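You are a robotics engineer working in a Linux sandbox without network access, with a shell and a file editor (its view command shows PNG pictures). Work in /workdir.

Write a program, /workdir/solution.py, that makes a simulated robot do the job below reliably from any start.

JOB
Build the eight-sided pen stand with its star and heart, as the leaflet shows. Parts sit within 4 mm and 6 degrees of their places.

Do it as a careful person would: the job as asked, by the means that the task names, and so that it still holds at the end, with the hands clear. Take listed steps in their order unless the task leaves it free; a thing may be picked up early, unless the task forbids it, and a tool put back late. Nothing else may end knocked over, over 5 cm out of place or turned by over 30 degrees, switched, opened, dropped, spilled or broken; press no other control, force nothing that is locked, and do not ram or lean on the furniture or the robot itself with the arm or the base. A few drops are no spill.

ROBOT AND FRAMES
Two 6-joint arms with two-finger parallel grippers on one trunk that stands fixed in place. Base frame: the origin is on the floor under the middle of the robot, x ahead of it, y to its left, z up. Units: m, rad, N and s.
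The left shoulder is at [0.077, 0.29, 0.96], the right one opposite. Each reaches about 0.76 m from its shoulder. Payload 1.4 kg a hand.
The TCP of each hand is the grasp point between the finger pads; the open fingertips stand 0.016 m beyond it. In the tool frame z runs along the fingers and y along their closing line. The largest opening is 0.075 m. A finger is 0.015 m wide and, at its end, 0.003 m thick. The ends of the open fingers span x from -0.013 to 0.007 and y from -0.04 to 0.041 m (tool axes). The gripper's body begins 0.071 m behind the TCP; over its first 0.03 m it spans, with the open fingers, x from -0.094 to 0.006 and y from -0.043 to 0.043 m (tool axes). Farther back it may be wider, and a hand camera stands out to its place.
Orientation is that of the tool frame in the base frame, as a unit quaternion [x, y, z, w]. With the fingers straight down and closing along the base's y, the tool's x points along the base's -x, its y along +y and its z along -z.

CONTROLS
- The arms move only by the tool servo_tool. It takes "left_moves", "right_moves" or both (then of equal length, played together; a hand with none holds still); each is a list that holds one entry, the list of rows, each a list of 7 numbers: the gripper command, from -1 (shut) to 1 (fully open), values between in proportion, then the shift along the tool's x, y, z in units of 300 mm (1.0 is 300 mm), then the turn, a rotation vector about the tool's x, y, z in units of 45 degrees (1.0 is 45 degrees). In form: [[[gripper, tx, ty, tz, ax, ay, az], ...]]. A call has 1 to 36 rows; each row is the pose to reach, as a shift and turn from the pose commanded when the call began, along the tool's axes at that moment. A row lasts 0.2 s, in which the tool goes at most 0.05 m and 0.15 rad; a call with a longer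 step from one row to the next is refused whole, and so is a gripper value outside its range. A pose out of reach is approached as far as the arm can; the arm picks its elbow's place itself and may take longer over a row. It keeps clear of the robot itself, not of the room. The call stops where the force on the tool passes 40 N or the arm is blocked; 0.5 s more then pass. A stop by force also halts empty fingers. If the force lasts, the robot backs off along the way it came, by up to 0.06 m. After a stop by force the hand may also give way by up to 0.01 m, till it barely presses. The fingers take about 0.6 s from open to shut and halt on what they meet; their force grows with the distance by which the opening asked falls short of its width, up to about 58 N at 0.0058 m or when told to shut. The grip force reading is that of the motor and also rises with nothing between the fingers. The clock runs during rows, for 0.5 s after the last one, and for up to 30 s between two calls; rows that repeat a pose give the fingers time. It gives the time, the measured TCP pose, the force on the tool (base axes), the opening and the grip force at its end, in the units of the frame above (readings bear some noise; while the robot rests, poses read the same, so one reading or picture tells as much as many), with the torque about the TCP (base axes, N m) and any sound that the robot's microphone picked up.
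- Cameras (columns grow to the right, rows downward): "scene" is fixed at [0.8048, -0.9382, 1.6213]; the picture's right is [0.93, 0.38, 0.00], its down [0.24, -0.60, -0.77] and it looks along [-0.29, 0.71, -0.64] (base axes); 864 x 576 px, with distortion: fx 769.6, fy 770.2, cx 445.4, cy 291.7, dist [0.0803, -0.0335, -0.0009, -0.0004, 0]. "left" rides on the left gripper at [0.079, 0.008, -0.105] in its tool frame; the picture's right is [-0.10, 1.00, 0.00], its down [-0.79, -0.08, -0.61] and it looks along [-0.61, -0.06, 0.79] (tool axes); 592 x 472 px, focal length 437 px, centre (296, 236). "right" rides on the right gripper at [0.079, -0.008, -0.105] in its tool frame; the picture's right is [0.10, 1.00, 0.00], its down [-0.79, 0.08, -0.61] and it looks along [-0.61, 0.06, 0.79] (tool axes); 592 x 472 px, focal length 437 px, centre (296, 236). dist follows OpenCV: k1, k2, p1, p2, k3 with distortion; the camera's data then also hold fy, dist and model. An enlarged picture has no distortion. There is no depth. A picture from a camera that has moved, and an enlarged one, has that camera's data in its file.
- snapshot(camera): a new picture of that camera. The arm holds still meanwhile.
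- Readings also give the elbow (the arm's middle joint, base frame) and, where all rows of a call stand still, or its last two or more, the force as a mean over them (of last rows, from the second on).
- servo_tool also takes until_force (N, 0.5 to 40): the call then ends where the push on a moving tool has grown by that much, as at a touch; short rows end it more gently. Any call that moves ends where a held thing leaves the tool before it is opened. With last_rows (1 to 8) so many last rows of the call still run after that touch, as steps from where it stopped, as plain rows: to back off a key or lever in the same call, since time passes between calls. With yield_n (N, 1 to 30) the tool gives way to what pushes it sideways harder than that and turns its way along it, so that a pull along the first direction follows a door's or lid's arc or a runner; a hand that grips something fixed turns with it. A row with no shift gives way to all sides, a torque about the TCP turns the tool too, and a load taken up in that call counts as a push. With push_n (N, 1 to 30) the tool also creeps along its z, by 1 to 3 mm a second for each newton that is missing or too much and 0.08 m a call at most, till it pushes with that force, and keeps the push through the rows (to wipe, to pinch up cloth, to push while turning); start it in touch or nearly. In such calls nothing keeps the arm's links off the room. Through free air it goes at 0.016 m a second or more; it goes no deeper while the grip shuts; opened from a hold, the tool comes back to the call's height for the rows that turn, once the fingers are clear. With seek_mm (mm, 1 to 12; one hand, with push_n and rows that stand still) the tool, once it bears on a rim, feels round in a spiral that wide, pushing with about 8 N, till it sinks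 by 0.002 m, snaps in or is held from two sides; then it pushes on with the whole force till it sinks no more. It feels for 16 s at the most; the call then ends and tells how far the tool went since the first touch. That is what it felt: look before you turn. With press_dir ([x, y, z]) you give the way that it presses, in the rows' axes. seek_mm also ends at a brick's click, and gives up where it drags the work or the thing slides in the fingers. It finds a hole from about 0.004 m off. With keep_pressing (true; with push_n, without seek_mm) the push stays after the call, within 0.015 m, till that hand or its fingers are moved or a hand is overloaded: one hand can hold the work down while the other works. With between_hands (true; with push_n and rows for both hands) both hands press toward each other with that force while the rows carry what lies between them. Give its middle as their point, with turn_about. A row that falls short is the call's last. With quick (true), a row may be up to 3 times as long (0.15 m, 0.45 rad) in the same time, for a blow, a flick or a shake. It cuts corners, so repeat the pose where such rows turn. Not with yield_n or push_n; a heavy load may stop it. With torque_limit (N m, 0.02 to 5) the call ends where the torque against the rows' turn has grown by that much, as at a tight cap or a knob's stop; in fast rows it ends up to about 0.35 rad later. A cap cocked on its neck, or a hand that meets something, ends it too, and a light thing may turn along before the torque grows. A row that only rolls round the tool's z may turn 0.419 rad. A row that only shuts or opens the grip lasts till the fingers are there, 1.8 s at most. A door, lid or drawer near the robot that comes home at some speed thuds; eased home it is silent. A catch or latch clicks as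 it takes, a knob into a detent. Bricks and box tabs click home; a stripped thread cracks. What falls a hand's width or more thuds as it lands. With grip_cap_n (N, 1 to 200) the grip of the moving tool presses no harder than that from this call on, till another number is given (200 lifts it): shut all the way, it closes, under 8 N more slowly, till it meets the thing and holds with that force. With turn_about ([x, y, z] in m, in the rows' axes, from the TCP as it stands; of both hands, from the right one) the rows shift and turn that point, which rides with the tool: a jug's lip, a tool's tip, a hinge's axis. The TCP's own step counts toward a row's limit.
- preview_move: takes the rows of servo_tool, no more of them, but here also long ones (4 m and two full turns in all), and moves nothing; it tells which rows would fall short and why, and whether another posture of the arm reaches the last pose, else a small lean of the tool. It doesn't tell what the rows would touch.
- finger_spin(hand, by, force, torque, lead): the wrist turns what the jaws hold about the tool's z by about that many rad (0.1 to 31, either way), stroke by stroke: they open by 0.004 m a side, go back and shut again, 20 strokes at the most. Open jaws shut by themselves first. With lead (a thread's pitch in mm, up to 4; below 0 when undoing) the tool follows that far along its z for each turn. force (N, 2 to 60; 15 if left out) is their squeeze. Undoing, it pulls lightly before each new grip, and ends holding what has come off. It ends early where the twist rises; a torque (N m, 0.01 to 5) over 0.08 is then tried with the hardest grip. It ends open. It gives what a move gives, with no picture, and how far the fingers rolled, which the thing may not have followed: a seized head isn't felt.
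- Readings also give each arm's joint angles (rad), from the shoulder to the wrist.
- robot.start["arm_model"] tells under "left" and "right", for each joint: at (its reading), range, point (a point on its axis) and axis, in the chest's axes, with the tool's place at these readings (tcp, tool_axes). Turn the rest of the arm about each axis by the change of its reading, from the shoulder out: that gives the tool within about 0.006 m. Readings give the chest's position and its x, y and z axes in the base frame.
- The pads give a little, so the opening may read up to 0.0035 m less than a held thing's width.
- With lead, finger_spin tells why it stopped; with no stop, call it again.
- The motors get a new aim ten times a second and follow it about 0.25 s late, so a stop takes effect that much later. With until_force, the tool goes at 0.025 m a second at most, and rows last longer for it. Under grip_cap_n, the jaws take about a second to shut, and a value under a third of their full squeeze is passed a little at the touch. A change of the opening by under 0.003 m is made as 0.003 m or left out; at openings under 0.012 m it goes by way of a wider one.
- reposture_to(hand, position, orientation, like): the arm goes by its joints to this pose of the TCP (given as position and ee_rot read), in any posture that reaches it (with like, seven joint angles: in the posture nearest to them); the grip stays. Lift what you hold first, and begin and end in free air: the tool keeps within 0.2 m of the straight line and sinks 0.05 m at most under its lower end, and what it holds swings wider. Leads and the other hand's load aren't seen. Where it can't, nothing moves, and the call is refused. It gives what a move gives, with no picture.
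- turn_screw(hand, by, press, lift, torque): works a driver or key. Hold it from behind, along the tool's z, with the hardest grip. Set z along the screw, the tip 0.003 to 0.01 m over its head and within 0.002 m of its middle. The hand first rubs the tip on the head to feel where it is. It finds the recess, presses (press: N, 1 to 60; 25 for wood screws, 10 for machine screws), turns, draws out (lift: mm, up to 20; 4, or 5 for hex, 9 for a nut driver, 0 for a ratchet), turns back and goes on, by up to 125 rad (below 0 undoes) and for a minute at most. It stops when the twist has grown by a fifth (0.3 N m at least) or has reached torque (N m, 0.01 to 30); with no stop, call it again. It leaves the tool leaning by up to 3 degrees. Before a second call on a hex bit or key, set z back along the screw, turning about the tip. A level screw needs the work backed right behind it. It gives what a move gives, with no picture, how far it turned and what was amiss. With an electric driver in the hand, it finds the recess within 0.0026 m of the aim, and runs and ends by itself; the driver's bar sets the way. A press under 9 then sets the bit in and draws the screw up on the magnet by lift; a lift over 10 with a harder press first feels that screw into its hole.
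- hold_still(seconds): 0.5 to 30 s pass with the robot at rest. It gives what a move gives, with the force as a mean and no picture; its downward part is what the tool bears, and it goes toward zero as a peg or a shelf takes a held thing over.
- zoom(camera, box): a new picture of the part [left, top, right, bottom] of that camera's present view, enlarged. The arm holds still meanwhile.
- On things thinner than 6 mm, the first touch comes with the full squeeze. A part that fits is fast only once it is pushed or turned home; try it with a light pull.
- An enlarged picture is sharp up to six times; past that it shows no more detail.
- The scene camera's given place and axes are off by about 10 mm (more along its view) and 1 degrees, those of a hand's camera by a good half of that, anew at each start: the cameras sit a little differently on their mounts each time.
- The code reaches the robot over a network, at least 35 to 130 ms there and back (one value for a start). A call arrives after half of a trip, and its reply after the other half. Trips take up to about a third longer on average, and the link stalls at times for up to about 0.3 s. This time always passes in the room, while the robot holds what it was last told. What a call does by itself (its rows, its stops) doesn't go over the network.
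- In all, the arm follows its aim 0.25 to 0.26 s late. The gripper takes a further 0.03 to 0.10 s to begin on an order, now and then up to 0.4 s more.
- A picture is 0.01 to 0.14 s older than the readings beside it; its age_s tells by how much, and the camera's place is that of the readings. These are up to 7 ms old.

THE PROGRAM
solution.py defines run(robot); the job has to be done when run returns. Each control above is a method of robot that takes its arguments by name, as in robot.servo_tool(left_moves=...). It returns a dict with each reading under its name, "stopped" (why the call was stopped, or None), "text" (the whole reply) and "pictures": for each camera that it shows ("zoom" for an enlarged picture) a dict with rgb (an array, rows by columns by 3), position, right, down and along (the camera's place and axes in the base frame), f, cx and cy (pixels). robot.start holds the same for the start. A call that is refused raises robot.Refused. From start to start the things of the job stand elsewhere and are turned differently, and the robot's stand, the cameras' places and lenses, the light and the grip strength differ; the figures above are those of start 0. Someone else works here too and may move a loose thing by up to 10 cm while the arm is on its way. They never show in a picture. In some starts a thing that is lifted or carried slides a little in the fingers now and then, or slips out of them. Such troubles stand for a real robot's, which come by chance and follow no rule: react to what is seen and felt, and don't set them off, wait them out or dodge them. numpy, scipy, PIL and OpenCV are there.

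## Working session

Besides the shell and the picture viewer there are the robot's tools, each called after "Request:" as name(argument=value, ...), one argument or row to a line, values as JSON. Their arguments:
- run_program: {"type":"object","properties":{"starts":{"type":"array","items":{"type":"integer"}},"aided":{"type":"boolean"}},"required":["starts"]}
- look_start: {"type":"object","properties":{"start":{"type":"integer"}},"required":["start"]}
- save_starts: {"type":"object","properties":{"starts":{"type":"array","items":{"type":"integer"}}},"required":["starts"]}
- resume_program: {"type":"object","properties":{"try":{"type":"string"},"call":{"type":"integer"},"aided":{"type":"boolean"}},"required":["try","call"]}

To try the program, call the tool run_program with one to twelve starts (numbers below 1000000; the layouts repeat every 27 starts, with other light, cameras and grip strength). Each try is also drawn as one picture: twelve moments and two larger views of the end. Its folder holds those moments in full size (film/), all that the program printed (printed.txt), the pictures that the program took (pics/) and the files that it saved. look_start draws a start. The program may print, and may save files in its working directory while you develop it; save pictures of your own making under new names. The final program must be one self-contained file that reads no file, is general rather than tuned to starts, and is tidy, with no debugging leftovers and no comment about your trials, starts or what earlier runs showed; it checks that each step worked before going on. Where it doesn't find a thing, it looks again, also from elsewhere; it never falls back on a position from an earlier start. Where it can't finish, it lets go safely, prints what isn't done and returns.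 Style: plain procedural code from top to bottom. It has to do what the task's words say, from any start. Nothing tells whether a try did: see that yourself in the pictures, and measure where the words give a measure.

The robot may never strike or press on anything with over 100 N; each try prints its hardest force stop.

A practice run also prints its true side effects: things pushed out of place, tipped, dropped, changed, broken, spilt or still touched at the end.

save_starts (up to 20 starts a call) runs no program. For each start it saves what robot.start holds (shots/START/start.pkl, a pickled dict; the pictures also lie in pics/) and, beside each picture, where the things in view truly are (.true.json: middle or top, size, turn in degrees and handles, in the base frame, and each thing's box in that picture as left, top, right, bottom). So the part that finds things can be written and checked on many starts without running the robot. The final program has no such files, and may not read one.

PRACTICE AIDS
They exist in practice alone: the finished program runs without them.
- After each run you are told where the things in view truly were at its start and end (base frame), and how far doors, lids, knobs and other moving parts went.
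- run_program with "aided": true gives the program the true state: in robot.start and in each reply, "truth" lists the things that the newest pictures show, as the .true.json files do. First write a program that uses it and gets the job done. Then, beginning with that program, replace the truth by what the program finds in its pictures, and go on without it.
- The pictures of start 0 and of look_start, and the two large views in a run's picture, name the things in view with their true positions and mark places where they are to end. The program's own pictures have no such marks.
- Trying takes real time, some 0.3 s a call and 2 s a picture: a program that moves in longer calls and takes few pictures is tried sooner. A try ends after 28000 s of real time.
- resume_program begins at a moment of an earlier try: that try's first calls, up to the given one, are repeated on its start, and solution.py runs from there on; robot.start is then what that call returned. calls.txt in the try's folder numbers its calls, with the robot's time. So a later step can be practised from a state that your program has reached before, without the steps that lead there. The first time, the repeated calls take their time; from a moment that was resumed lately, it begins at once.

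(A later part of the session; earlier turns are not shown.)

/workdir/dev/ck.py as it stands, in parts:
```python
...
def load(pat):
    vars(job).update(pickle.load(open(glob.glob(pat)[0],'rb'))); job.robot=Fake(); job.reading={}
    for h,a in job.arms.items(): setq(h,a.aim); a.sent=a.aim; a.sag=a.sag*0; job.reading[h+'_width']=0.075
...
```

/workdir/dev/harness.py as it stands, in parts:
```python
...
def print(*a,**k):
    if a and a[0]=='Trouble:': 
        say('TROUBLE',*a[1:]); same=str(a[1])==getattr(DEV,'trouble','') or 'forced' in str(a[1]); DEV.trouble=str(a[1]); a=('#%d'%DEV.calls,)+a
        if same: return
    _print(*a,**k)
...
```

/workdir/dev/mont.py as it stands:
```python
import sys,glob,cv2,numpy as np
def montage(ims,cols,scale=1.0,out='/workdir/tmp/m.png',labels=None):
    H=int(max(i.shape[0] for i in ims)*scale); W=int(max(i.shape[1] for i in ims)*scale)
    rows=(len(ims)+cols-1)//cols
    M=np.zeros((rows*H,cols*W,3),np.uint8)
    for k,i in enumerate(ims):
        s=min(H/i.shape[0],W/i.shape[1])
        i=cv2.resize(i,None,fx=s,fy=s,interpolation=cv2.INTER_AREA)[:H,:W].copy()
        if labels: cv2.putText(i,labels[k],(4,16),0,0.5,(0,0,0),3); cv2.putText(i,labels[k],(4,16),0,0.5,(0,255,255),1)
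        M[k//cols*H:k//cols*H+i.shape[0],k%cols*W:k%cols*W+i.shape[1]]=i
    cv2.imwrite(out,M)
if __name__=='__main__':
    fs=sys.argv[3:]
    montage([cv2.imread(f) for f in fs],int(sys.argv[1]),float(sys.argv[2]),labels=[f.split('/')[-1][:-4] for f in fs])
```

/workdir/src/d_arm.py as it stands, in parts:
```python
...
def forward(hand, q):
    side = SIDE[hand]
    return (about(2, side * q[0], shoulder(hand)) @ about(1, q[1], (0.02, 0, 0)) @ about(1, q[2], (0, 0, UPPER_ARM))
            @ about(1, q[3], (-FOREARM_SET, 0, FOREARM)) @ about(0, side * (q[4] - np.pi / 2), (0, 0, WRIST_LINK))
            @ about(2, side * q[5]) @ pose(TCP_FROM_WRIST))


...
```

Request:
run_program(
  starts=[230,231,232,233,234,235,236,237,238,239,240,241],
  aided=false,
)

```text
start 230: the program ran to its end; ended at 808 s after 538 calls; force stops 0; side effects: none; picture: runs/052_start230/film.png
truly, at the start (base frame, m): pen stand base middle [0.595, -0.086, 0.76], turned 99.0 degrees; card liner middle [0.55, -0.28, 0.776], turned 51.0 degrees; eight-sided rim middle [0.689, -0.273, 0.749], turned 88.0 degrees; card star middle [0.485, 0.162, 0.814], turned -36.0 degrees; card heart middle [0.533, 0.125, 0.784], turned -36.0 degrees; plain stave middle [0.376, 0.008, 0.803], turned -36.0 degrees; green stave middle [0.403, 0.046, 0.803], turned -36.0 degrees; plain stave middle [0.447, 0.014, 0.803], turned -36.0 degrees; green stave middle [0.42, -0.024, 0.803], turned -36.0 degrees; plain stave middle [0.474, 0.051, 0.803], turned -36.0 degrees; green stave middle [0.431, 0.083, 0.803], turned -36.0 degrees; plain stave middle [0.458, 0.12, 0.803], turned -36.0 degrees; green stave middle [0.501, 0.088, 0.803], turned -36.0 degrees; stave holder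 middle [0.451, 0.064, 0.75], turned -36.0 degrees; pen stand leaflet middle [0.734, 0.111, 0.873], turned -45.0 degrees
truly, at the end (base frame, m): pen stand base middle [0.539, -0.065, 0.76], turned 15.0 degrees; card liner middle [0.565, -0.058, 0.806], turned 30.0 degrees; eight-sided rim middle [0.565, -0.058, 0.866], turned 107.0 degrees; card star middle [0.482, -0.052, 0.822], turned 15.0 degrees; card heart middle [0.495, -0.101, 0.792], turned 14.0 degrees; plain stave middle [0.572, -0.089, 0.811], turned -165.0 degrees; green stave middle [0.58, -0.031, 0.811], turned -30.0 degrees; plain stave middle [0.595, -0.05, 0.811], turned -74.0 degrees; green stave middle [0.591, -0.074, 0.811], turned -120.0 degrees; plain stave middle [0.534, -0.066, 0.811], turned -74.0 degrees; green stave middle [0.549, -0.085, 0.811], turned -30.0 degrees; plain stave middle [0.556, -0.028, 0.811], turned -165.0 degrees; green stave middle [0.538, -0.043, 0.811], turned -119.0 degrees; stave holder middle [0.45, 0.065, 0.75], turned -36.0 degrees
The pen stand is built.

start 231: the program ran to its end; ended at 909 s after 571 calls; force stops 0; side effects: none; picture: runs/052_start231/film.png
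truly, at the start (base frame, m): pen stand base middle [0.694, -0.094, 0.76], turned -36.0 degrees; card liner middle [0.67, -0.232, 0.776], turned -125.0 degrees; eight-sided rim middle [0.549, -0.133, 0.749], turned -31.0 degrees; card star middle [0.506, 0.165, 0.814], turned -40.0 degrees; card heart middle [0.55, 0.124, 0.784], turned -40.0 degrees; plain stave middle [0.386, 0.019, 0.803], turned -40.0 degrees; green stave middle [0.416, 0.054, 0.803], turned -40.0 degrees; plain stave middle [0.457, 0.019, 0.803], turned -40.0 degrees; green stave middle [0.427, -0.016, 0.803], turned -40.0 degrees; plain stave middle [0.486, 0.054, 0.803], turned -40.0 degrees; green stave middle [0.445, 0.089, 0.803], turned -40.0 degrees; plain stave middle [0.475, 0.124, 0.803], turned -40.0 degrees; green stave middle [0.516, 0.089, 0.803], turned -40.0 degrees; stave holder middle [0.464, 0.069, 0.75], turned -40.0 degrees
truly, at the end (base frame, m): pen stand base middle [0.543, -0.061, 0.76], turned 12.0 degrees; card liner middle [0.569, -0.057, 0.806], turned -144.0 degrees; eight-sided rim middle [0.568, -0.056, 0.866], turned -34.0 degrees; card star middle [0.488, -0.049, 0.822], turned 11.0 degrees; card heart middle [0.498, -0.096, 0.792], turned 12.0 degrees; plain stave middle [0.575, -0.087, 0.811], turned -167.0 degrees; green stave middle [0.586, -0.031, 0.811], turned -32.0 degrees; plain stave middle [0.599, -0.049, 0.811], turned -77.0 degrees; green stave middle [0.595, -0.073, 0.811], turned -122.0 degrees; plain stave middle [0.538, -0.063, 0.811], turned -78.0 degrees; green stave middle [0.552, -0.082, 0.811], turned -33.0 degrees; plain stave middle [0.562, -0.026, 0.811], turned -168.0 degrees; green stave middle [0.543, -0.04, 0.811], turned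 -123.0 degrees; stave holder middle [0.463, 0.071, 0.75], turned -41.0 degrees
The pen stand is built.

start 232: the program ran to its end; ended at 855 s after 530 calls; force stops 0; side effects: none; picture: runs/052_start232/film.png
truly, at the start (base frame, m): pen stand base middle [0.568, -0.029, 0.76], turned -41.0 degrees; card liner middle [0.512, -0.161, 0.776], turned 66.0 degrees; eight-sided rim middle [0.628, -0.238, 0.749], turned -119.0 degrees; card star middle [0.439, 0.107, 0.814], turned -44.0 degrees; card heart middle [0.481, 0.064, 0.784], turned -44.0 degrees; plain stave middle [0.31, -0.031, 0.803], turned -44.0 degrees; green stave middle [0.342, 0.002, 0.803], turned -44.0 degrees; plain stave middle [0.381, -0.035, 0.803], turned -44.0 degrees; green stave middle [0.349, -0.069, 0.803], turned -44.0 degrees; plain stave middle [0.413, -0.002, 0.803], turned -44.0 degrees; green stave middle [0.374, 0.035, 0.803], turned -44.0 degrees; plain stave middle [0.406, 0.068, 0.803], turned -44.0 degrees; green stave middle [0.445, 0.031, 0.803], turned -44.0 degrees; stave holder middle [0.392, 0.015, 0.75], turned -44.0 degrees
truly, at the end (base frame, m): pen stand base middle [0.485, -0.097, 0.76], turned 8.0 degrees; card liner middle [0.51, -0.093, 0.806], turned 32.0 degrees; eight-sided rim middle [0.511, -0.094, 0.866], turned -128.0 degrees; card star middle [0.43, -0.083, 0.822], turned 8.0 degrees; card heart middle [0.436, -0.128, 0.792], turned 7.0 degrees; plain stave middle [0.514, -0.124, 0.811], turned -171.0 degrees; green stave middle [0.53, -0.068, 0.811], turned -37.0 degrees; plain stave middle [0.54, -0.089, 0.811], turned -81.0 degrees; green stave middle [0.535, -0.112, 0.811], turned -127.0 degrees;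 plain stave middle [0.479, -0.098, 0.811], turned -82.0 degrees; green stave middle [0.492, -0.119, 0.811], turned -36.0 degrees; plain stave middle [0.506, -0.062, 0.811], turned -172.0 degrees; green stave middle [0.485, -0.075, 0.811], turned -126.0 degrees; stave holder middle [0.391, 0.016, 0.75], turned -44.0 degrees
The pen stand is built.

start 233: the program ran to its end; ended at 634 s after 469 calls; force stops 0; side effects: ps stave7 on the floor; picture: runs/052_start233/film.png
truly, at the start (base frame, m): pen stand base middle [0.561, -0.011, 0.76], turned 67.0 degrees; card liner middle [0.443, -0.098, 0.776], turned -69.0 degrees; eight-sided rim middle [0.588, -0.196, 0.749], turned -14.0 degrees; card star middle [0.444, 0.18, 0.814], turned -38.0 degrees; card heart middle [0.49, 0.142, 0.784], turned -38.0 degrees; plain stave middle [0.33, 0.029, 0.803], turned -38.0 degrees; green stave middle [0.358, 0.066, 0.803], turned -38.0 degrees; plain stave middle [0.401, 0.033, 0.803], turned -38.0 degrees; green stave middle [0.373, -0.004, 0.803], turned -38.0 degrees; plain stave middle [0.429, 0.069, 0.803], turned -38.0 degrees; green stave middle [0.387, 0.102, 0.803], turned -38.0 degrees; plain stave middle [0.415, 0.138, 0.803], turned -38.0 degrees; green stave middle [0.458, 0.105, 0.803], turned -38.0 degrees; stave holder middle [0.406, 0.083, 0.75], turned -38.0 degrees
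truly, at the end (base frame, m): pen stand base middle [0.517, -0.022, 0.76], turned 106.0 degrees; card liner middle [0.509, 0.002, 0.806], turned -18.0 degrees; eight-sided rim middle [0.588, -0.196, 0.749], turned -14.0 degrees; card star middle [0.444, 0.182, 0.814], turned -38.0 degrees; card heart middle [0.489, 0.143, 0.784], turned -38.0 degrees; plain stave middle [0.541, 0.011, 0.811], turned -74.0 degrees; green stave middle [0.357, 0.067, 0.803], turned -38.0 degrees; plain stave middle [0.501, 0.036, 0.811], turned 16.0 degrees; green stave middle [0.525, 0.03, 0.811], turned -29.0 degrees; plain stave middle [0.518, -0.027, 0.811], turned 16.0 degrees; green stave middle [0.386, 0.103, 0.803], turned -38.0 degrees; plain stave middle [0.477, -0.007, 0.811], turned -74.0 degrees; green stave middle [0.128, -0.328, 0.002], turned 162.0 degrees; stave holder middle [0.405, 0.084, 0.75], turned -38.0 degrees; pen stand leaflet middle [0.712, 0.154, 0.873], turned -42.0 degrees
Trouble: the left arm was stopped: stopped in row 24 (left hand): the held thing left the tool; the commanded pose is now the measured one
Trouble: the green part is lost
Trouble: the green part is lost
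Trouble: the green part is lost
Trouble: the green part is lost
Trouble: the green part is lost
Trouble: the green part is lost
Trouble: the green part is lost
Not done: set stave 6; set stave 7; set stave 8; put on the rim; set the star; set the heart

start 234: the program ran to its end; ended at 805 s after 505 calls; force stops 0; side effects: none; picture: runs/052_start234/film.png
truly, at the start (base frame, m): pen stand base middle [0.607, -0.02, 0.76], turned 51.0 degrees; card liner middle [0.752, -0.18, 0.776], turned 110.0 degrees; eight-sided rim middle [0.618, -0.264, 0.749], turned 154.0 degrees; card star middle [0.49, 0.146, 0.814], turned -36.0 degrees; card heart middle [0.537, 0.11, 0.784], turned -36.0 degrees; plain stave middle [0.382, -0.009, 0.803], turned -36.0 degrees; green stave middle [0.409, 0.028, 0.803], turned -36.0 degrees; plain stave middle [0.453, -0.003, 0.803], turned -36.0 degrees; green stave middle [0.426, -0.04, 0.803], turned -36.0 degrees; plain stave middle [0.48, 0.035, 0.803], turned -36.0 degrees; green stave middle [0.436, 0.066, 0.803], turned -36.0 degrees; plain stave middle [0.463, 0.103, 0.803], turned -36.0 degrees; green stave middle [0.506, 0.072, 0.803], turned -36.0 degrees; stave holder middle [0.456, 0.048, 0.75], turned -36.0 degrees
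truly, at the end (base frame, m): pen stand base middle [0.546, -0.08, 0.76], turned 11.0 degrees; card liner middle [0.572, -0.076, 0.806], turned 92.0 degrees; eight-sided rim middle [0.571, -0.074, 0.866], turned 146.0 degrees; card star middle [0.491, -0.065, 0.822], turned 11.0 degrees; card heart middle [0.5, -0.114, 0.792], turned 11.0 degrees; plain stave middle [0.578, -0.106, 0.811], turned -169.0 degrees; green stave middle [0.589, -0.05, 0.811], turned -34.0 degrees; plain stave middle [0.602, -0.07, 0.811], turned -79.0 degrees; green stave middle [0.597, -0.093, 0.811], turned -124.0 degrees; plain stave middle [0.541, -0.081, 0.811], turned -79.0 degrees; green stave middle [0.554, -0.101, 0.811], turned -33.0 degrees; plain stave middle [0.566, -0.044, 0.811], turned -169.0 degrees; green stave middle [0.546, -0.058, 0.811], turned -124.0 degrees; stave holder middle [0.452, 0.049, 0.75], turned -36.0 degrees; pen stand leaflet middle [0.749, 0.161, 0.873], turned -47.0 degrees
The pen stand is built.

start 235: the program ran to its end; ended at 864 s after 505 calls; force stops 0; side effects: none; picture: runs/052_start235/film.png
truly, at the start (base frame, m): pen stand base middle [0.492, -0.099, 0.76], turned 46.0 degrees; card liner middle [0.673, -0.318, 0.776], turned -142.0 degrees; eight-sided rim middle [0.555, -0.214, 0.749], turned 75.0 degrees; card star middle [0.448, 0.136, 0.814], turned -42.0 degrees; card heart middle [0.491, 0.094, 0.784], turned -42.0 degrees; plain stave middle [0.324, -0.007, 0.803], turned -42.0 degrees; green stave middle [0.354, 0.028, 0.803], turned -42.0 degrees; plain stave middle [0.395, -0.009, 0.803], turned -42.0 degrees; green stave middle [0.364, -0.043, 0.803], turned -42.0 degrees; plain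 stave middle [0.425, 0.026, 0.803], turned -42.0 degrees; green stave middle [0.385, 0.062, 0.803], turned -42.0 degrees; plain stave middle [0.416, 0.096, 0.803], turned -42.0 degrees; green stave middle [0.456, 0.06, 0.803], turned -42.0 degrees; stave holder middle [0.403, 0.042, 0.75], turned -42.0 degrees; pen stand leaflet middle [0.739, 0.095, 0.873], turned -44.0 degrees
truly, at the end (base frame, m): pen stand base middle [0.488, -0.086, 0.76], turned 8.0 degrees; card liner middle [0.514, -0.083, 0.806], turned -138.0 degrees; eight-sided rim middle [0.514, -0.082, 0.866], turned 52.0 degrees; card star middle [0.434, -0.072, 0.822], turned 8.0 degrees; card heart middle [0.44, -0.117, 0.792], turned 7.0 degrees; plain stave middle [0.519, -0.114, 0.811], turned -172.0 degrees; green stave middle [0.533, -0.058, 0.811], turned -37.0 degrees; plain stave middle [0.545, -0.078, 0.811], turned -82.0 degrees; green stave middle [0.539, -0.101, 0.811], turned -126.0 degrees; plain stave middle [0.483, -0.087, 0.811], turned -82.0 degrees; green stave middle [0.495, -0.108, 0.811], turned -37.0 degrees; plain stave middle [0.51, -0.051, 0.811], turned -172.0 degrees; green stave middle [0.489, -0.064, 0.811], turned -127.0 degrees; stave holder middle [0.402, 0.043, 0.75], turned -42.0 degrees
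Trouble: the right hand missed the plain part
The pen stand is built.

start 236: the program ran to its end; ended at 1031 s after 643 calls; force stops 0; side effects: none; picture: runs/052_start236/film.png
truly, at the start (base frame, m): pen stand base middle [0.641, -0.149, 0.76], turned 122.0 degrees; card liner middle [0.78, -0.065, 0.776], turned -35.0 degrees; eight-sided rim middle [0.537, 0.017, 0.749], turned -92.0 degrees; card star middle [0.464, 0.203, 0.814], turned -46.0 degrees; card heart middle [0.505, 0.159, 0.784], turned -46.0 degrees; plain stave middle [0.331, 0.07, 0.803], turned -46.0 degrees; green stave middle [0.364, 0.102, 0.803], turned -46.0 degrees; plain stave middle [0.402, 0.063, 0.803], turned -46.0 degrees; green stave middle [0.369, 0.031, 0.803], turned -46.0 degrees; plain stave middle [0.435, 0.095, 0.803], turned -46.0 degrees; green stave middle [0.397, 0.134, 0.803], turned -46.0 degrees; plain stave middle [0.43, 0.166, 0.803], turned -46.0 degrees; green stave middle [0.468, 0.127, 0.803], turned -46.0 degrees; stave holder middle [0.414, 0.113, 0.75], turned -46.0 degrees
truly, at the end (base frame, m): pen stand base middle [0.488, -0.016, 0.76], turned 13.0 degrees; card liner middle [0.512, -0.01, 0.806], turned -153.0 degrees; eight-sided rim middle [0.514, -0.01, 0.866], turned -77.0 degrees; card star middle [0.432, -0.004, 0.822], turned 13.0 degrees; card heart middle [0.443, -0.051, 0.792], turned 12.0 degrees; plain stave middle [0.542, -0.003, 0.811], turned -76.0 degrees; green stave middle [0.529, 0.016, 0.811], turned -31.0 degrees; plain stave middle [0.52, -0.04, 0.811], turned -167.0 degrees; green stave middle [0.539, -0.025, 0.811], turned -121.0 degrees; plain stave middle [0.505, 0.021, 0.811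], turned -166.0 degrees; green stave middle [0.497, -0.036, 0.811], turned -31.0 degrees; plain stave middle [0.483, -0.017, 0.811], turned -76.0 degrees; green stave middle [0.486, 0.006, 0.811], turned -122.0 degrees; stave holder middle [0.413, 0.113, 0.75], turned -46.0 degrees
Trouble: the rim is not where it was
Trouble: the star part sits crooked
The pen stand is built.

start 237: the program ran to its end; ended at 892 s after 556 calls; force stops 0; side effects: none; picture: runs/052_start237/film.png
truly, at the start (base frame, m): pen stand base middle [0.538, -0.135, 0.76], turned -36.0 degrees; card liner middle [0.746, -0.149, 0.776], turned -54.0 degrees; eight-sided rim middle [0.668, -0.051, 0.749], turned -113.0 degrees; card star middle [0.51, 0.18, 0.814], turned -57.0 degrees; card heart middle [0.541, 0.129, 0.784], turned -57.0 degrees; plain stave middle [0.353, 0.075, 0.803], turned -57.0 degrees; green stave middle [0.392, 0.1, 0.803], turned -57.0 degrees; plain stave middle [0.421, 0.055, 0.803], turned -57.0 degrees; green stave middle [0.383, 0.029, 0.803], turned -57.0 degrees; plain stave middle [0.46, 0.08, 0.803], turned -57.0 degrees; green stave middle [0.43, 0.125, 0.803], turned -57.0 degrees; plain stave middle [0.469, 0.15, 0.803], turned -57.0 degrees; green stave middle [0.498, 0.105, 0.803], turned -57.0 degrees; stave holder middle [0.443, 0.101, 0.75], turned -57.0 degrees
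truly, at the end (base frame, m): pen stand base middle [0.501, -0.021, 0.76], turned 13.0 degrees; card liner middle [0.527, -0.016, 0.806], turned -75.0 degrees; eight-sided rim middle [0.527, -0.016, 0.866], turned -122.0 degrees; card star middle [0.445, -0.008, 0.822], turned 13.0 degrees; card heart middle [0.456, -0.057, 0.792], turned 12.0 degrees; plain stave middle [0.533, -0.046, 0.811], turned -167.0 degrees; green stave middle [0.543, 0.01, 0.811], turned -32.0 degrees; plain stave middle [0.557, -0.009, 0.811], turned -76.0 degrees; green stave middle [0.552, -0.033, 0.811], turned -122.0 degrees; plain stave middle [0.496, -0.022, 0.811], turned -78.0 degrees; green stave middle [0.51, -0.042, 0.811], turned -32.0 degrees; plain stave middle [0.52, 0.014, 0.811], turned -167.0 degrees; green stave middle [0.5, 0.0, 0.811], turned -122.0 degrees; stave holder middle [0.442, 0.102, 0.75], turned -57.0 degrees
The pen stand is built.

start 238: the program ran to its end; ended at 975 s after 645 calls; force stops 0; side effects: none; picture: runs/052_start238/film.png
truly, at the start (base frame, m): pen stand base middle [0.627, -0.002, 0.76], turned -147.0 degrees; card liner middle [0.7, -0.202, 0.776], turned 149.0 degrees; eight-sided rim middle [0.492, -0.115, 0.749], turned 84.0 degrees; card star middle [0.501, 0.127, 0.814], turned -43.0 degrees; card heart middle [0.544, 0.085, 0.784], turned -43.0 degrees; plain stave middle [0.374, -0.013, 0.803], turned -43.0 degrees; green stave middle [0.406, 0.021, 0.803], turned -43.0 degrees; plain stave middle [0.445, -0.016, 0.803], turned -43.0 degrees; green stave middle [0.414, -0.05, 0.803], turned -43.0 degrees; plain stave middle [0.477, 0.017, 0.803], turned -43.0 degrees; green stave middle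 [0.437, 0.054, 0.803], turned -43.0 degrees; plain stave middle [0.469, 0.088, 0.803], turned -43.0 degrees; green stave middle [0.508, 0.051, 0.803], turned -43.0 degrees; stave holder middle [0.455, 0.034, 0.75], turned -43.0 degrees; pen stand leaflet middle [0.732, 0.182, 0.873], turned -45.0 degrees
truly, at the end (base frame, m): pen stand base middle [0.553, -0.066, 0.76], turned 17.0 degrees; card liner middle [0.578, -0.059, 0.806], turned 29.0 degrees; eight-sided rim middle [0.578, -0.059, 0.866], turned 62.0 degrees; card star middle [0.497, -0.058, 0.822], turned 17.0 degrees; card heart middle [0.511, -0.105, 0.792], turned 17.0 degrees; plain stave middle [0.607, -0.049, 0.811], turned -73.0 degrees; green stave middle [0.592, -0.032, 0.811], turned -28.0 degrees; plain stave middle [0.587, -0.088, 0.811], turned -162.0 degrees; green stave middle [0.606, -0.073, 0.811], turned -118.0 degrees; plain stave middle [0.57, -0.029, 0.811], turned -163.0 degrees; green stave middle [0.563, -0.086, 0.811], turned -27.0 degrees; plain stave middle [0.548, -0.067, 0.811], turned -73.0 degrees; green stave middle [0.55, -0.044, 0.811], turned -118.0 degrees; stave holder middle [0.454, 0.035, 0.75], turned -43.0 degrees
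The pen stand is built.

start 239: the program ran to its end; ended at 824 s after 506 calls; force stops 0; side effects: none; picture: runs/052_start239/film.png
truly, at the start (base frame, m): pen stand base middle [0.585, -0.047, 0.76], turned -54.0 degrees; card liner middle [0.721, -0.134, 0.776], turned -68.0 degrees; eight-sided rim middle [0.593, -0.243, 0.749], turned -57.0 degrees; card star middle [0.474, 0.157, 0.814], turned -46.0 degrees; card heart middle [0.515, 0.113, 0.784], turned -46.0 degrees; plain stave middle [0.341, 0.023, 0.803], turned -46.0 degrees; green stave middle [0.374, 0.055, 0.803], turned -46.0 degrees; plain stave middle [0.412, 0.017, 0.803], turned -46.0 degrees; green stave middle [0.379, -0.015, 0.803], turned -46.0 degrees; plain stave middle [0.445, 0.049, 0.803], turned -46.0 degrees; green stave middle [0.407, 0.087, 0.803], turned -46.0 degrees; plain stave middle [0.44, 0.12, 0.803], turned -46.0 degrees; green stave middle [0.478, 0.081, 0.803], turned -46.0 degrees; stave holder middle [0.424, 0.066, 0.75], turned -46.0 degrees
truly, at the end (base frame, m): pen stand base middle [0.482, -0.072, 0.76], turned 9.0 degrees; card liner middle [0.508, -0.068, 0.806], turned -92.0 degrees; eight-sided rim middle [0.507, -0.069, 0.866], turned -36.0 degrees; card star middle [0.427, -0.057, 0.822], turned 9.0 degrees; card heart middle [0.435, -0.103, 0.792], turned 8.0 degrees; plain stave middle [0.513, -0.098, 0.811], turned -171.0 degrees; green stave middle [0.526, -0.044, 0.811], turned -36.0 degrees; plain stave middle [0.539, -0.064, 0.811], turned -81.0 degrees; green stave middle [0.532, -0.086, 0.811], turned -126.0 degrees; plain stave middle [0.477, -0.073, 0.811], turned -81.0 degrees; green stave middle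 [0.49, -0.094, 0.811], turned -35.0 degrees; plain stave middle [0.503, -0.038, 0.811], turned -171.0 degrees; green stave middle [0.482, -0.05, 0.811], turned -126.0 degrees; stave holder middle [0.422, 0.068, 0.75], turned -46.0 degrees
The pen stand is built.

start 240: the program ran to its end; ended at 835 s after 508 calls; force stops 0; side effects: none; picture: runs/052_start240/film.png
truly, at the start (base frame, m): pen stand base middle [0.546, -0.04, 0.76], turned 47.0 degrees; card liner middle [0.723, -0.162, 0.776], turned -112.0 degrees; eight-sided rim middle [0.566, -0.19, 0.749], turned -59.0 degrees; card star middle [0.481, 0.169, 0.814], turned -44.0 degrees; card heart middle [0.523, 0.126, 0.784], turned -44.0 degrees; plain stave middle [0.351, 0.032, 0.803], turned -44.0 degrees; green stave middle [0.383, 0.065, 0.803], turned -44.0 degrees; plain stave middle [0.422, 0.027, 0.803], turned -44.0 degrees; green stave middle [0.39, -0.006, 0.803], turned -44.0 degrees; plain stave middle [0.454, 0.06, 0.803], turned -44.0 degrees; green stave middle [0.415, 0.098, 0.803], turned -44.0 degrees; plain stave middle [0.448, 0.131, 0.803], turned -44.0 degrees; green stave middle [0.486, 0.093, 0.803], turned -44.0 degrees; stave holder middle [0.433, 0.077, 0.75], turned -44.0 degrees
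truly, at the end (base frame, m): pen stand base middle [0.521, -0.039, 0.76], turned 14.0 degrees; card liner middle [0.546, -0.034, 0.806], turned -132.0 degrees; eight-sided rim middle [0.547, -0.033, 0.866], turned -76.0 degrees; card star middle [0.466, -0.031, 0.822], turned 14.0 degrees; card heart middle [0.477, -0.075, 0.792], turned 13.0 degrees; plain stave middle [0.553, -0.063, 0.811], turned -166.0 degrees; green stave middle [0.562, -0.008, 0.811], turned -31.0 degrees; plain stave middle [0.576, -0.026, 0.811], turned -76.0 degrees; green stave middle [0.573, -0.05, 0.811], turned -121.0 degrees; plain stave middle [0.516, -0.04, 0.811], turned -76.0 degrees; green stave middle [0.53, -0.06, 0.811], turned -31.0 degrees; plain stave middle [0.539, -0.004, 0.811], turned -166.0 degrees; green stave middle [0.52, -0.018, 0.811], turned -121.0 degrees; stave holder middle [0.431, 0.079, 0.75], turned -45.0 degrees
The pen stand is built.

start 241: the program ran to its end; ended at 935 s after 575 calls; force stops 0; side effects: none; picture: runs/052_start241/film.png
truly, at the start (base frame, m): pen stand base middle [0.666, -0.037, 0.76], turned -48.0 degrees; card liner middle [0.501, -0.133, 0.776], turned -165.0 degrees; eight-sided rim middle [0.624, -0.206, 0.749], turned 3.0 degrees; card star middle [0.452, 0.189, 0.814], turned -31.0 degrees; card heart middle [0.502, 0.157, 0.784], turned -31.0 degrees; plain stave middle [0.358, 0.025, 0.803], turned -31.0 degrees; green stave middle [0.382, 0.065, 0.803], turned -31.0 degrees; plain stave middle [0.428, 0.037, 0.803], turned -31.0 degrees; green stave middle [0.405, -0.002, 0.803], turned -31.0 degrees; plain stave middle [0.452, 0.077, 0.803], turned -31.0 degrees; green stave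 middle [0.405, 0.104, 0.803], turned -31.0 degrees; plain stave middle [0.428, 0.144, 0.803], turned -31.0 degrees; green stave middle [0.475, 0.117, 0.803], turned -31.0 degrees; stave holder middle [0.427, 0.088, 0.75], turned -31.0 degrees; pen stand leaflet middle [0.717, 0.194, 0.873], turned -45.0 degrees
truly, at the end (base frame, m): pen stand base middle [0.526, -0.031, 0.76], turned 16.0 degrees; card liner middle [0.551, -0.024, 0.806], turned 161.0 degrees; eight-sided rim middle [0.553, -0.023, 0.866], turned 16.0 degrees; card star middle [0.47, -0.022, 0.822], turned 15.0 degrees; card heart middle [0.483, -0.068, 0.792], turned 15.0 degrees; plain stave middle [0.56, -0.053, 0.811], turned -165.0 degrees; green stave middle [0.566, 0.002, 0.811], turned -29.0 degrees; plain stave middle [0.581, -0.015, 0.811], turned -74.0 degrees; green stave middle [0.579, -0.04, 0.811], turned -119.0 degrees; plain stave middle [0.522, -0.032, 0.811], turned -74.0 degrees; green stave middle [0.536, -0.051, 0.811], turned -30.0 degrees; plain stave middle [0.543, 0.006, 0.811], turned -164.0 degrees; green stave middle [0.524, -0.009, 0.811], turned -119.0 degrees; stave holder middle [0.424, 0.091, 0.75], turned -31.0 degrees; pen stand leaflet middle [0.717, 0.194, 0.873], turned -45.0 degrees
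The pen stand is built.
```

```bash
cd /workdir && ls runs/052_start233 runs/052_start233/film; grep -l "truly" runs/052_start230/* 2>/dev/null; tail -32 runs/052_start233/calls.txt | tr '\n' ';'; cat src/f_space.py
```

```text
runs/052_start233:
calls.txt
film
film.png
pics
printed.txt
solution.py

runs/052_start233/film:
00_0s.png
01_33s.png
02_62s.png
03_87s.png
04_118s.png
05_150s.png
06_204s.png
07_256s.png
08_327s.png
09_413s.png
10_541s.png
11_634s.png
runs/052_start230/solution.py
438 611.3 s zoom;439 611.5 s zoom;440 611.6 s zoom;441 612.2 s zoom;442 612.4 s zoom;443 612.7 s zoom;444 612.8 s zoom;445 613.0 s zoom;446 613.6 s zoom;447 613.7 s zoom;448 613.8 s zoom;449 616.7 s servo_tool;450 616.8 s zoom;451 620.0 s servo_tool;452 622.3 s servo_tool;453 622.4 s zoom;454 622.5 s zoom;455 622.7 s zoom;456 622.9 s zoom;457 623.0 s zoom;458 623.6 s zoom;459 623.8 s zoom;460 624.1 s zoom;461 624.2 s zoom;462 624.3 s zoom;463 625.1 s zoom;464 625.2 s zoom;465 625.3 s zoom;466 628.2 s servo_tool;467 628.3 s zoom;468 631.6 s servo_tool;469 634.0 s servo_tool;

# ---------------------------------------------------------------- keeping clear of things

HULLS = dict(
    base=[prism(box(-104, 52, -52, 52), 0, 13, 0), prism(box(-94, -62, -42, 42), 0, 29, 0),
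          prism(circle(45.5, 8), 0, 29, 0), prism(circle(26, 8), 0, 41, 0)],
    holder=SHAPES["holder"], rim=[prism(circle(43.3, 8), 0, 18, 0)],
    liner=[prism(circle(29, 12), 0, 72, 0)], tipped=[prism(circle(29, 12), 0, 72, 0, ON_SIDE)],
    star=[prism(box(-5, 5, -2, 2), 0, 90, 0), prism(box(-26, 26, -2.5, 2.5), 88, 137, 0)],
    heart=[prism(box(-5, 5, -2, 2), 0, 45, 0), prism(box(-20, 20, -2.5, 2.5), 42, 77, 0)],
    **{kind: [prism(box(-10, 10, -2, 2), 0, 114, 0)] for kind in ("plain", "green", "stave")})
BLADE = [(15.5, -6), (8, -13), (0, -21), (-10, -31), (-20, -42), (-33, -60), (-44, -97)]


def hand_points(width):
    """Points on the fingers, the gripper's body, the wrist and the camera, in the tool's axes."""
    points = [(x, side * (width / MM / 2 + thick), z) for z, edge in BLADE for side in (-1, 1)
              for x in np.linspace(edge, 5.5, int(2 - edge / 16)) for thick in (0, 3 + 0.33 * (15.5 - z))]
    points += [(x, y, z) for x in np.linspace(-97, 7, 6) for y in np.linspace(-43, 43, 5) for z in (-56, -85)]
    points += [(x, y, z) for x, y in circle(29, 8, (-44, 0)) for z in (-110, -135, -160, -190)]
    points += [(x, 0, -124) for x in (0, 20, 40, 60)]
    points += [(81 + x, y, -123 + z) for x, z in ((15, 0), (0, 15), (-15, 0), (0, -15)) for y in (-18, 0, 18)]
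    return np.array(points) * MM


def hull_points(things):
    return np.vstack([carry(frame, hull["points"][::4]) for kind, frame in things for hull in HULLS[kind]])


def gaps_to(points, things):
    """How far each point is at least from the things."""
    gaps = np.full(len(points), 0.2)
    for kind, frame in things:
        for hull in HULLS[kind]:
            near = np.flatnonzero(np.linalg.norm(points - carry(frame, hull["middle"]), axis=1) < hull["radius"] + 0.05)
            planes = hull["planes"] @ inv(frame)
            gaps[near] = np.minimum(gaps[near], (points[near] @ planes[:, :3].T + planes[:, 3]).max(1))
    return gaps


def other_hand(hand):
    return "left" if hand == "right" else "right"


def things_of(names):
    return [(job.kinds[name], job.poses[name]) for name in names]


def standing(*but):
    """The names of the things whose place is known, apart from those in a hand."""
    return [name for name in job.poses if name not in but and all(name != arm.load for arm in job.arms.values())]


def group_of(name):
    """A thing and what stands in it."""
    return [name] + [other for other in standing() if job.stands_in.get(other) == name]


def loaded_points(hand, width):
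    arm = job.arms[hand]
    load = [hull_points([(job.kinds[arm.load], arm.hold)])] if arm.load else []
    return np.vstack([hand_points(width)] + load)


def clearances(hand, frames, width, but=()):
    """For each tool pose, the least gap from the hand and its load to the things, the table and the other hand."""
    own = loaded_points(hand, width)
    points = np.vstack([carry(frame, own) for frame in frames])
    other = other_hand(hand)
    neighbour = cKDTree(carry(tool(other), loaded_points(other, opening(other))))
    gaps = np.minimum(gaps_to(points, things_of(standing(*but))), points[:, 2] - TABLE)
    gaps = np.minimum(gaps, neighbour.query(points, distance_upper_bound=0.08)[0] - 0.025)
    return gaps.reshape(len(frames), -1).min(1)


def raised(hand, frame, height, back):
    """The pose lifted, and drawn toward the shoulder by back or by as much more as its reach asks."""
    inward = -turn(z=bearing(hand, frame[:3, 3]))[:3, 0]
    choices = [pose(height * UP + inward * (back + more)) @ frame for more in np.arange(0, 0.2, 0.01)]
    return next((choice for choice in choices if joints_for(hand, choice)[1] > 0.003), frame)


def travel(hand, goal, pace=0.04):
    """Goes to a pose in free air, over or round what is in the way."""
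    arm = job.arms[hand]
    start, width = tool_at(hand, arm.aim), opening(hand)
    if joints_for(hand, goal)[1] < 0:
        raise Stuck(f"the {hand} hand cannot reach a pose that it needs")
    needed = min(0.02, clearances(hand, [start, goal], width).min() - 2 * MM)
    routes = []
    for level, back in [(0, 0)] + [(level, back) for back in (0, 0.06, 0.14) for level in (0.86, 0.9, 0.94, 0.98, 1.02)]:
        ends = [raised(hand, end, max(level - end[2, 3], 0), back) for end in (start, goal)]
        first, last = (joints_for(hand, end)[0] for end in ends)
        route = paced(hand, lambda part: first + part * (last - first), pace)
        if level:
            route = straight(hand, arm.aim, ends[0], 0.6 * pace) + route + straight(hand, last, goal, 0.6 * pace)
        else:
            route = paced(hand, lambda part: arm.aim + part * (joints_for(hand, goal)[0] - arm.aim), pace)
        fine = [a + part * (b - a) for a, b in zip([arm.aim] + route, route) for part in (1 / 3, 2 / 3, 1)]
        routes.append((clearances(hand, [tool_at(hand, q) for q in fine], width).min(), route))
        if routes[-1][0] >= needed:
            break
    gap, route = max(routes, key=lambda entry: entry[0])
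    if gap < min(needed, 4 * MM):
        raise Stuck(f"the {hand} hand finds no free way")
    play(hand, route)
```

View /workdir/runs/052_start233/film.png

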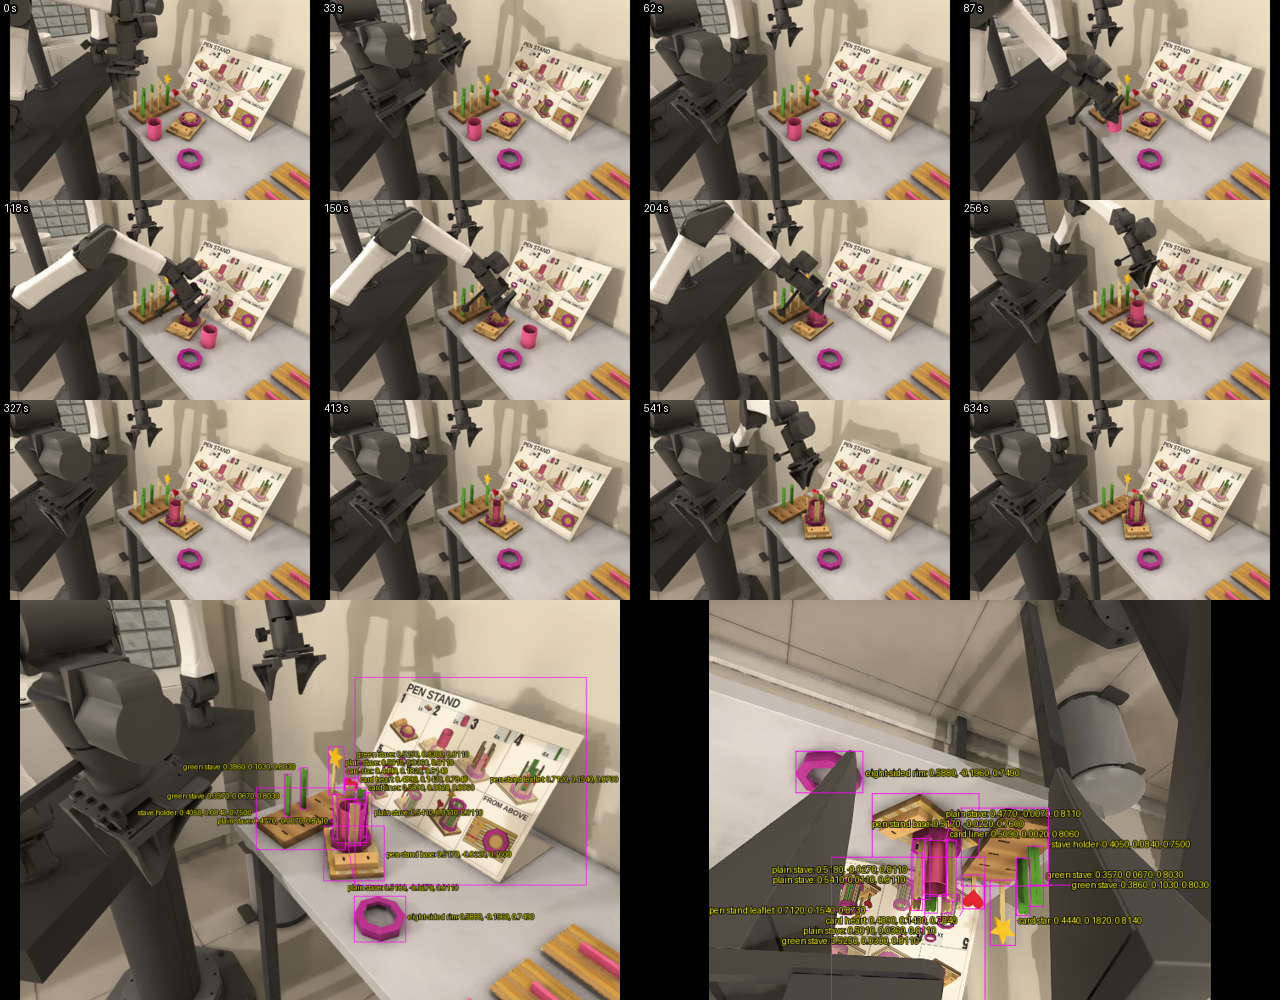

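```bash
cd /workdir && awk '$2>425 && $2<505' runs/052_start233/calls.txt | sed 's/servo_tool/S/; s/ s / /' | tr '\n' ';'; echo; cat src/k_fallen.py | sed -n 150,194p; cat src/g_room.py
```

```text
245 425.9 S;246 425.9 zoom;247 428.1 S;248 429.6 S;249 432.8 S;250 432.9 zoom;251 434.9 S;252 437.3 S;253 439.9 S;254 445.8 S;255 447.6 S;256 447.6 zoom;257 447.8 zoom;258 449.6 S;259 452.2 S;260 457.1 S;261 457.2 zoom;262 459.2 S;263 460.8 S;264 462.9 S;265 468.7 S;266 470.0 S;267 470.1 zoom;268 470.2 zoom;269 472.5 S;270 474.0 S;271 474.1 zoom;272 474.2 zoom;273 476.2 S;274 477.6 S;275 478.9 S;276 480.4 S;277 482.0 S;278 483.1 S;279 484.7 S;280 484.7 zoom;281 484.8 zoom;282 486.5 S;283 487.8 S;284 489.4 S;285 490.9 S;286 492.1 S;287 493.6 S;288 493.7 zoom;289 493.8 zoom;290 495.6 S;291 497.0 S;292 498.5 S;293 500.1 S;294 501.2 S;295 502.8 S;296 502.8 zoom;297 502.9 zoom;298 504.2 S;299 504.2 zoom;300 504.3 zoom;
    grip("left", EDGE_OPENING)
    travel("left", left @ shift(z=-0.1))
    settle("left", left @ shift(z=-0.03))
    step_through("left", left)
    if abs(grip("left", 0) - GRIPS[job.kinds[name]][1] * MM) > 2 * MM:
        grip("left", EDGE_OPENING)
        step_through("left", left @ shift(z=-0.1), pace=0.006)
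        raise Stuck(f"the left hand missed the {job.kinds[name]} part")
    job.arms["right"].load, job.arms["left"].load, job.arms["left"].hold = None, name, job.holds[name]
    grip("right", EDGE_OPENING)
    step_through("right", right @ shift(z=-0.04), pace=0.005)
    park("right")


def take_up(name):
    """Gets a stick that was found lying back into the left hand. Where it lies awkwardly, it is first laid down better."""
    for _ in range(3):
        park("left")
        for grasp, hold, wide in edge_grasps("right", name, 0)[:10]:
            meeting = plan_pass(hold, job.holds[name])
            if meeting:
                take_by_edges("right", name, grasp, hold, wide)
                return pass_over(name, *meeting)
        hand, choice = next(((hand, choice) for skew in (0, 20, 35, 48) for hand in ("right", "left")
                             for choice in edge_grasps(hand, name, skew)), (None, None))
        if hand is None:
            break
        take_by_edges(hand, name, *choice)
        lay_down(hand)
        if not find_fallen(name):
            break
    raise Stuck(f"the fallen {job.kinds[name]} part cannot be taken up")


def fetch(names, spot):
    """Gets one of these sticks into the left hand. One that the hand went for before comes first, and may have fallen."""
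    begun = [name for name in names if name in job.holds]
    if job.arms["left"].load:
        return
    if begun and find_fallen(begun[0]):
        take_up(begun[0])
    elif begun and begun[0] not in job.stands_in:
        raise Stuck(f"the {job.kinds[begun[0]]} part is lost")
    else:
        pick("left", begun or names, spot)


# ---------------------------------------------------------------- the free part of the table

CELL = 4 * MM
MAP_CORNER, MAP_SIZE = np.array([0.0, -0.7]), (275, 300)


def map_table(view, things):
    """For each cell of the table's level, how far it lies from all that is neither bare table nor one of the things."""
    cells = MAP_CORNER + CELL * np.moveaxis(np.indices(MAP_SIZE), 0, -1)
    pixels = project(view, np.dstack([cells, np.full(MAP_SIZE, TABLE)])).astype(np.float32)
    shade = cv2.GaussianBlur(np.log(view["rgb"] + 0.05), (0, 0), 1.0)
    change = np.sqrt(sum(cv2.Sobel(shade, -1, *way, scale=1 / 8) ** 2 for way in ((1, 0), (0, 1)))).max(2)
    border = cv2.dilate(((change > 0.02) | (view["classes"] != OTHER)).astype(np.uint8), np.ones((3, 3)))
    plain = (cv2.remap(border, pixels[..., 0], pixels[..., 1], cv2.INTER_NEAREST) == 0) & within(view, pixels)
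    plain = cv2.morphologyEx(plain.astype(np.uint8), cv2.MORPH_OPEN, np.ones((3, 3)))
    _, patches = cv2.connectedComponents(plain, connectivity=4)
    covered = (trace(view, pixels.reshape(-1, 2), things)[2] >= 0).reshape(MAP_SIZE).astype(np.uint8)
    spanned = np.zeros(MAP_SIZE, np.uint8)
    cv2.fillConvexPoly(spanned, cv2.convexHull(((hull_points(things)[:, :2] - MAP_CORNER) / CELL).astype(np.int32)[:, ::-1].copy()), 1)
    bare = np.isin(patches, patches[(spanned > 0) & (patches > 0)])
    free = cv2.morphologyEx((bare | (covered > 0) | (spanned > 0)).astype(np.uint8), cv2.MORPH_CLOSE, np.ones((7, 7)))
    return cv2.distanceTransform(free, cv2.DIST_L2, 5) * CELL


def room_at(points):
    cells = np.clip(np.rint((np.asarray(points)[..., :2] - MAP_CORNER) / CELL).astype(int), 0, np.array(MAP_SIZE) - 1)
    return job.room[cells[..., 0], cells[..., 1]]


def clear_of_leaflet(points):
    """Whether the points keep off the leaflet, which leans back from where the free table ends beyond the holder."""
    x, y, z = carry(inv(job.poses["holder"]), points).T
    feet = np.c_[np.maximum(x, 0), y - 0.35 * z, 0 * z]
    return not ((feet[:, 1] > 0.115) & (room_at(carry(job.poses["holder"], feet)) == 0)).any()


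def is_free(hand, frame, name):
    """Whether the open hand can come down to this pose without touching anything but the thing named."""
    return (in_reach(hand, [frame, lifted(frame, 0.03)]) and clear_of_leaflet(carry(frame, hand_points(FULL_OPENING)))
            and clearances(hand, [lifted(frame, 0.006), lifted(frame, 0.03)], FULL_OPENING, [name]).min() > 4 * MM)
```

```bash
cd /workdir && awk '$2>503 && $2<560' runs/052_start233/calls.txt | sed 's/servo_tool/S/; s/ s / /' | tr '\n' ';'; echo; cat > tmp/carry.py <<'E'
exec(open('dev/lib.py').read())
import glob
np.set_printoptions(precision=0,suppress=True,linewidth=200)
# heights and places of the carried sticks along the logged carries
for run in sys.argv[1:]:
    L=pickle.load(open('runs/%s/log.pkl'%run,'rb'))
    for e in L:
        if e['hand']=='left' and e['load'] and 'travel' in e['by'] and 'insert' in e['by']:
            P=np.array([forward('left',q)[:3,3] for q in e['path']])*1000
            print(e['n'],e['load'],len(P),'from',P[0],'top',P[P[:,2].argmax()],'minx',P[P[:,0].argmin()],'to',P[-1])
E
python3 tmp/carry.py 049_start50 049_start51; sed -n 1,73p src/h_start.py
```

```text
298 504.2 S;299 504.2 zoom;300 504.3 zoom;301 505.9 S;302 507.3 S;303 510.6 S;304 510.7 zoom;305 510.8 zoom;306 512.1 S;307 512.2 zoom;308 512.3 zoom;309 513.9 S;310 516.5 S;311 516.5 zoom;312 516.6 zoom;313 516.8 zoom;314 516.9 zoom;315 518.5 S;316 520.1 S;317 525.1 S;318 525.1 zoom;319 527.1 S;320 528.9 S;321 531.0 S;322 537.1 S;323 538.7 S;324 541.2 S;325 544.4 S;326 546.2 S;327 546.2 zoom;328 546.4 zoom;329 546.5 zoom;330 546.7 zoom;331 546.8 zoom;332 547.4 zoom;333 548.0 zoom;334 548.1 zoom;335 548.2 zoom;336 548.7 zoom;337 548.9 zoom;338 549.0 zoom;339 549.5 zoom;340 549.6 zoom;341 549.8 zoom;342 550.2 zoom;343 550.5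 zoom;344 550.7 zoom;345 550.8 zoom;346 551.6 zoom;347 551.7 zoom;348 551.8 zoom;349 554.7 S;350 554.7 zoom;351 557.9 S;
110 stave 1 18 from [410.  17. 913.] top [408.  19. 992.] minx [408.  19. 992.] to [540.  -2. 895.]
136 stave 2 19 from [445.  51. 914.] top [443.  53. 992.] minx [431. -93. 977.] to [ 447. -108.  896.]
187 stave 4 26 from [341.  25. 910.] top [ 419.    3. 1039.] minx [ 338.   29. 1031.] to [539. -11. 894.]
216 stave 7 27 from [441. 119. 911.] top [ 446.   38. 1027.] minx [ 408.  -79. 1018.] to [ 449. -118.  903.]
273 stave 0 24 from [376. -15. 912.] top [ 440.    0. 1024.] minx [ 374.  -11. 1016.] to [539.  -2. 899.]
309 stave 3 25 from [477.  80. 911.] top [ 475.   83. 1025.] minx [ 431.  -93. 1017.] to [ 455. -113.  896.]
360 stave 5 26 from [373.  57. 910.] top [ 453.   27. 1037.] minx [ 370.   61. 1031.] to [548. -16. 893.]
398 stave 6 20 from [400.  93. 908.] top [408.  24. 956.] minx [349. 125. 942.] to [ 464. -128.  901.]
477 star 22 from [474. 158. 922.] top [473. 158. 952.] minx [408. -97. 941.] to [409. -98. 909.]
521 heart 34 from [516. 114. 861.] top [514. 114. 991.] minx [ 420. -140.  852.] to [ 420. -140.  852.]
107 stave 1 21 from [417.  19. 924.] top [ 415.   22. 1003.] minx [ 415.   22. 1003.] to [577.  20. 906.]
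139 stave 2 19 from [450.  53. 924.] top [ 448.   56. 1002.] minx [ 448.   56. 1002.] to [481. -93. 905.]
184 stave 4 27 from [345.  23. 920.] top [ 426.   17. 1046.] minx [ 342.   26. 1027.] to [571.  20. 907.]
211 stave 7 26 from [446. 126. 920.] top [ 463.   32. 1037.] minx [ 442.  128. 1026.] to [474. -92. 903.]
260 stave 0 24 from [384. -13. 922.] top [ 445.   -1. 1035.] minx [ 381.  -10. 1026.] to [562.  26. 904.]
289 stave 3 25 from [483.  87. 921.] top [ 476.   29. 1029.] minx [ 441.  -61. 1024.] to [483. -96. 906.]
332 stave 5 27 from [378.  59. 921.] top [ 452.   37. 1048.] minx [ 375.   62. 1041.] to [576.   8. 902.]
361 stave 6 19 from [405.  97. 918.] top [413.  51. 966.] minx [354. 128. 952.] to [ 494. -111.  909.]
441 star 27 from [479. 167. 926.] top [ 476.  168. 1001.] minx [434. -84. 984.] to [435. -86. 914.]
506 heart 33 from [518. 126. 878.] top [ 515.  127. 1006.] minx [ 448. -122.  857.] to [ 448. -122.  857.]


# ---------------------------------------------------------------- getting ready

STAVES = [f"stave {k}" for k in range(8)]


def begin(robot):
    """Sets up what is known of the job: as yet only the cameras and the arms."""
    job.robot, job.reading = robot, robot.start
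    job.arms, job.lenses, job.poses, job.kinds, job.stands_in, job.holds = {}, {}, {}, {}, {}, {}
    job.fitted, job.misses = set(), []
    job.focus = np.array([0.55, -0.1, TABLE])
    for camera in ("scene", "left", "right"):
        picture = robot.start["pictures"][camera]
        white = white_of(picture["rgb"])
        view = make_view(picture, white)
        job.lenses[camera] = dict(white=white, f=view["f"], centre=view["centre"], size=view["size"])
        if camera == "scene":
            job.scene_camera = view["camera"]
        else:
            job.arms[camera] = SimpleNamespace(
                aim=joints(camera), sent=joints(camera), grip=1.0, sag=np.zeros(6), errors=np.zeros(len(ERROR_SPREAD)),
                load=None, hold=None, mount=inv(read_tool(camera)) @ view["camera"], sightings=[], tips=None)


def park(hand):
    """Draws a hand back, out of the other's way, with its camera on the place of the work."""
    arm = job.arms[hand]
    spot = shoulder(hand) + 0.26 * turn(z=-18 * DEG)[:3, 0] + 0.04 * UP
    goal = hand_pose(spot, np.arctan2(*(job.focus - spot)[1::-1]), 15 * DEG)
    if gap_between(tool_at(hand, arm.aim), goal)[0] > 0.02:
        travel(hand, goal)
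    if not arm.load and opening(hand) < 0.07:
        grip(hand, FULL_OPENING)


def find_holder():
    """Finds the holder, and by it corrects the scene camera and tells the plain staves from the green ones."""
    names = ["holder", "star", "heart"] + STAVES
    for name, (kind, frame) in zip(names, full_holder(shift(z=TABLE))):
        job.kinds[name], job.poses[name] = kind, frame
    job.stands_in = {name: "holder" for name in names[1:]}
    if not find("holder", [0.02, 0.02, 0.01, 1 * DEG, 1 * DEG, 10 * DEG]):
        raise Stuck("the holder is not to be seen")
    seen = job.poses["holder"]
    levelling = about(2, yaw_of(seen), (*seen[:2, 3], TABLE)) @ inv(seen)
    job.scene_camera = levelling @ job.scene_camera
    displace(names, levelling)
    view = look("scene", points_of(things_of(names)), 0.01)
    aim_camera(view, things_of(names), [], 0.015)
    job.scene_camera = view["camera"]
    upper_half = np.outer(np.arange(70, 110, 4) * MM, UP)
    greenness = [np.mean(classes_at(view, project(view, carry(job.poses[name], upper_half))) == GREEN) for name in STAVES]
    for rank, k in enumerate(np.argsort(greenness)):
        job.kinds[STAVES[k]] = "plain" if rank < 4 else "green"


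def survey():
    """Finds all parts and the free part of the table, then learns each arm's errors."""
    job.poses.clear()
    park("right")
    park("left")
    find_holder()
    for name in ("liner", "base", "rim"):
        job.kinds[name], job.poses[name] = name, shift(z=TABLE)
        if not find(name):
            raise Stuck(f"the {name} is not to be seen")
    job.room = map_table(look("scene"), things_of(standing()))
    choose_work_place()
    for hand in ("left", "right"):
        learn_arm(hand, ["holder", "base", "liner"] + group_of("holder")[1:])
        park(hand)
```

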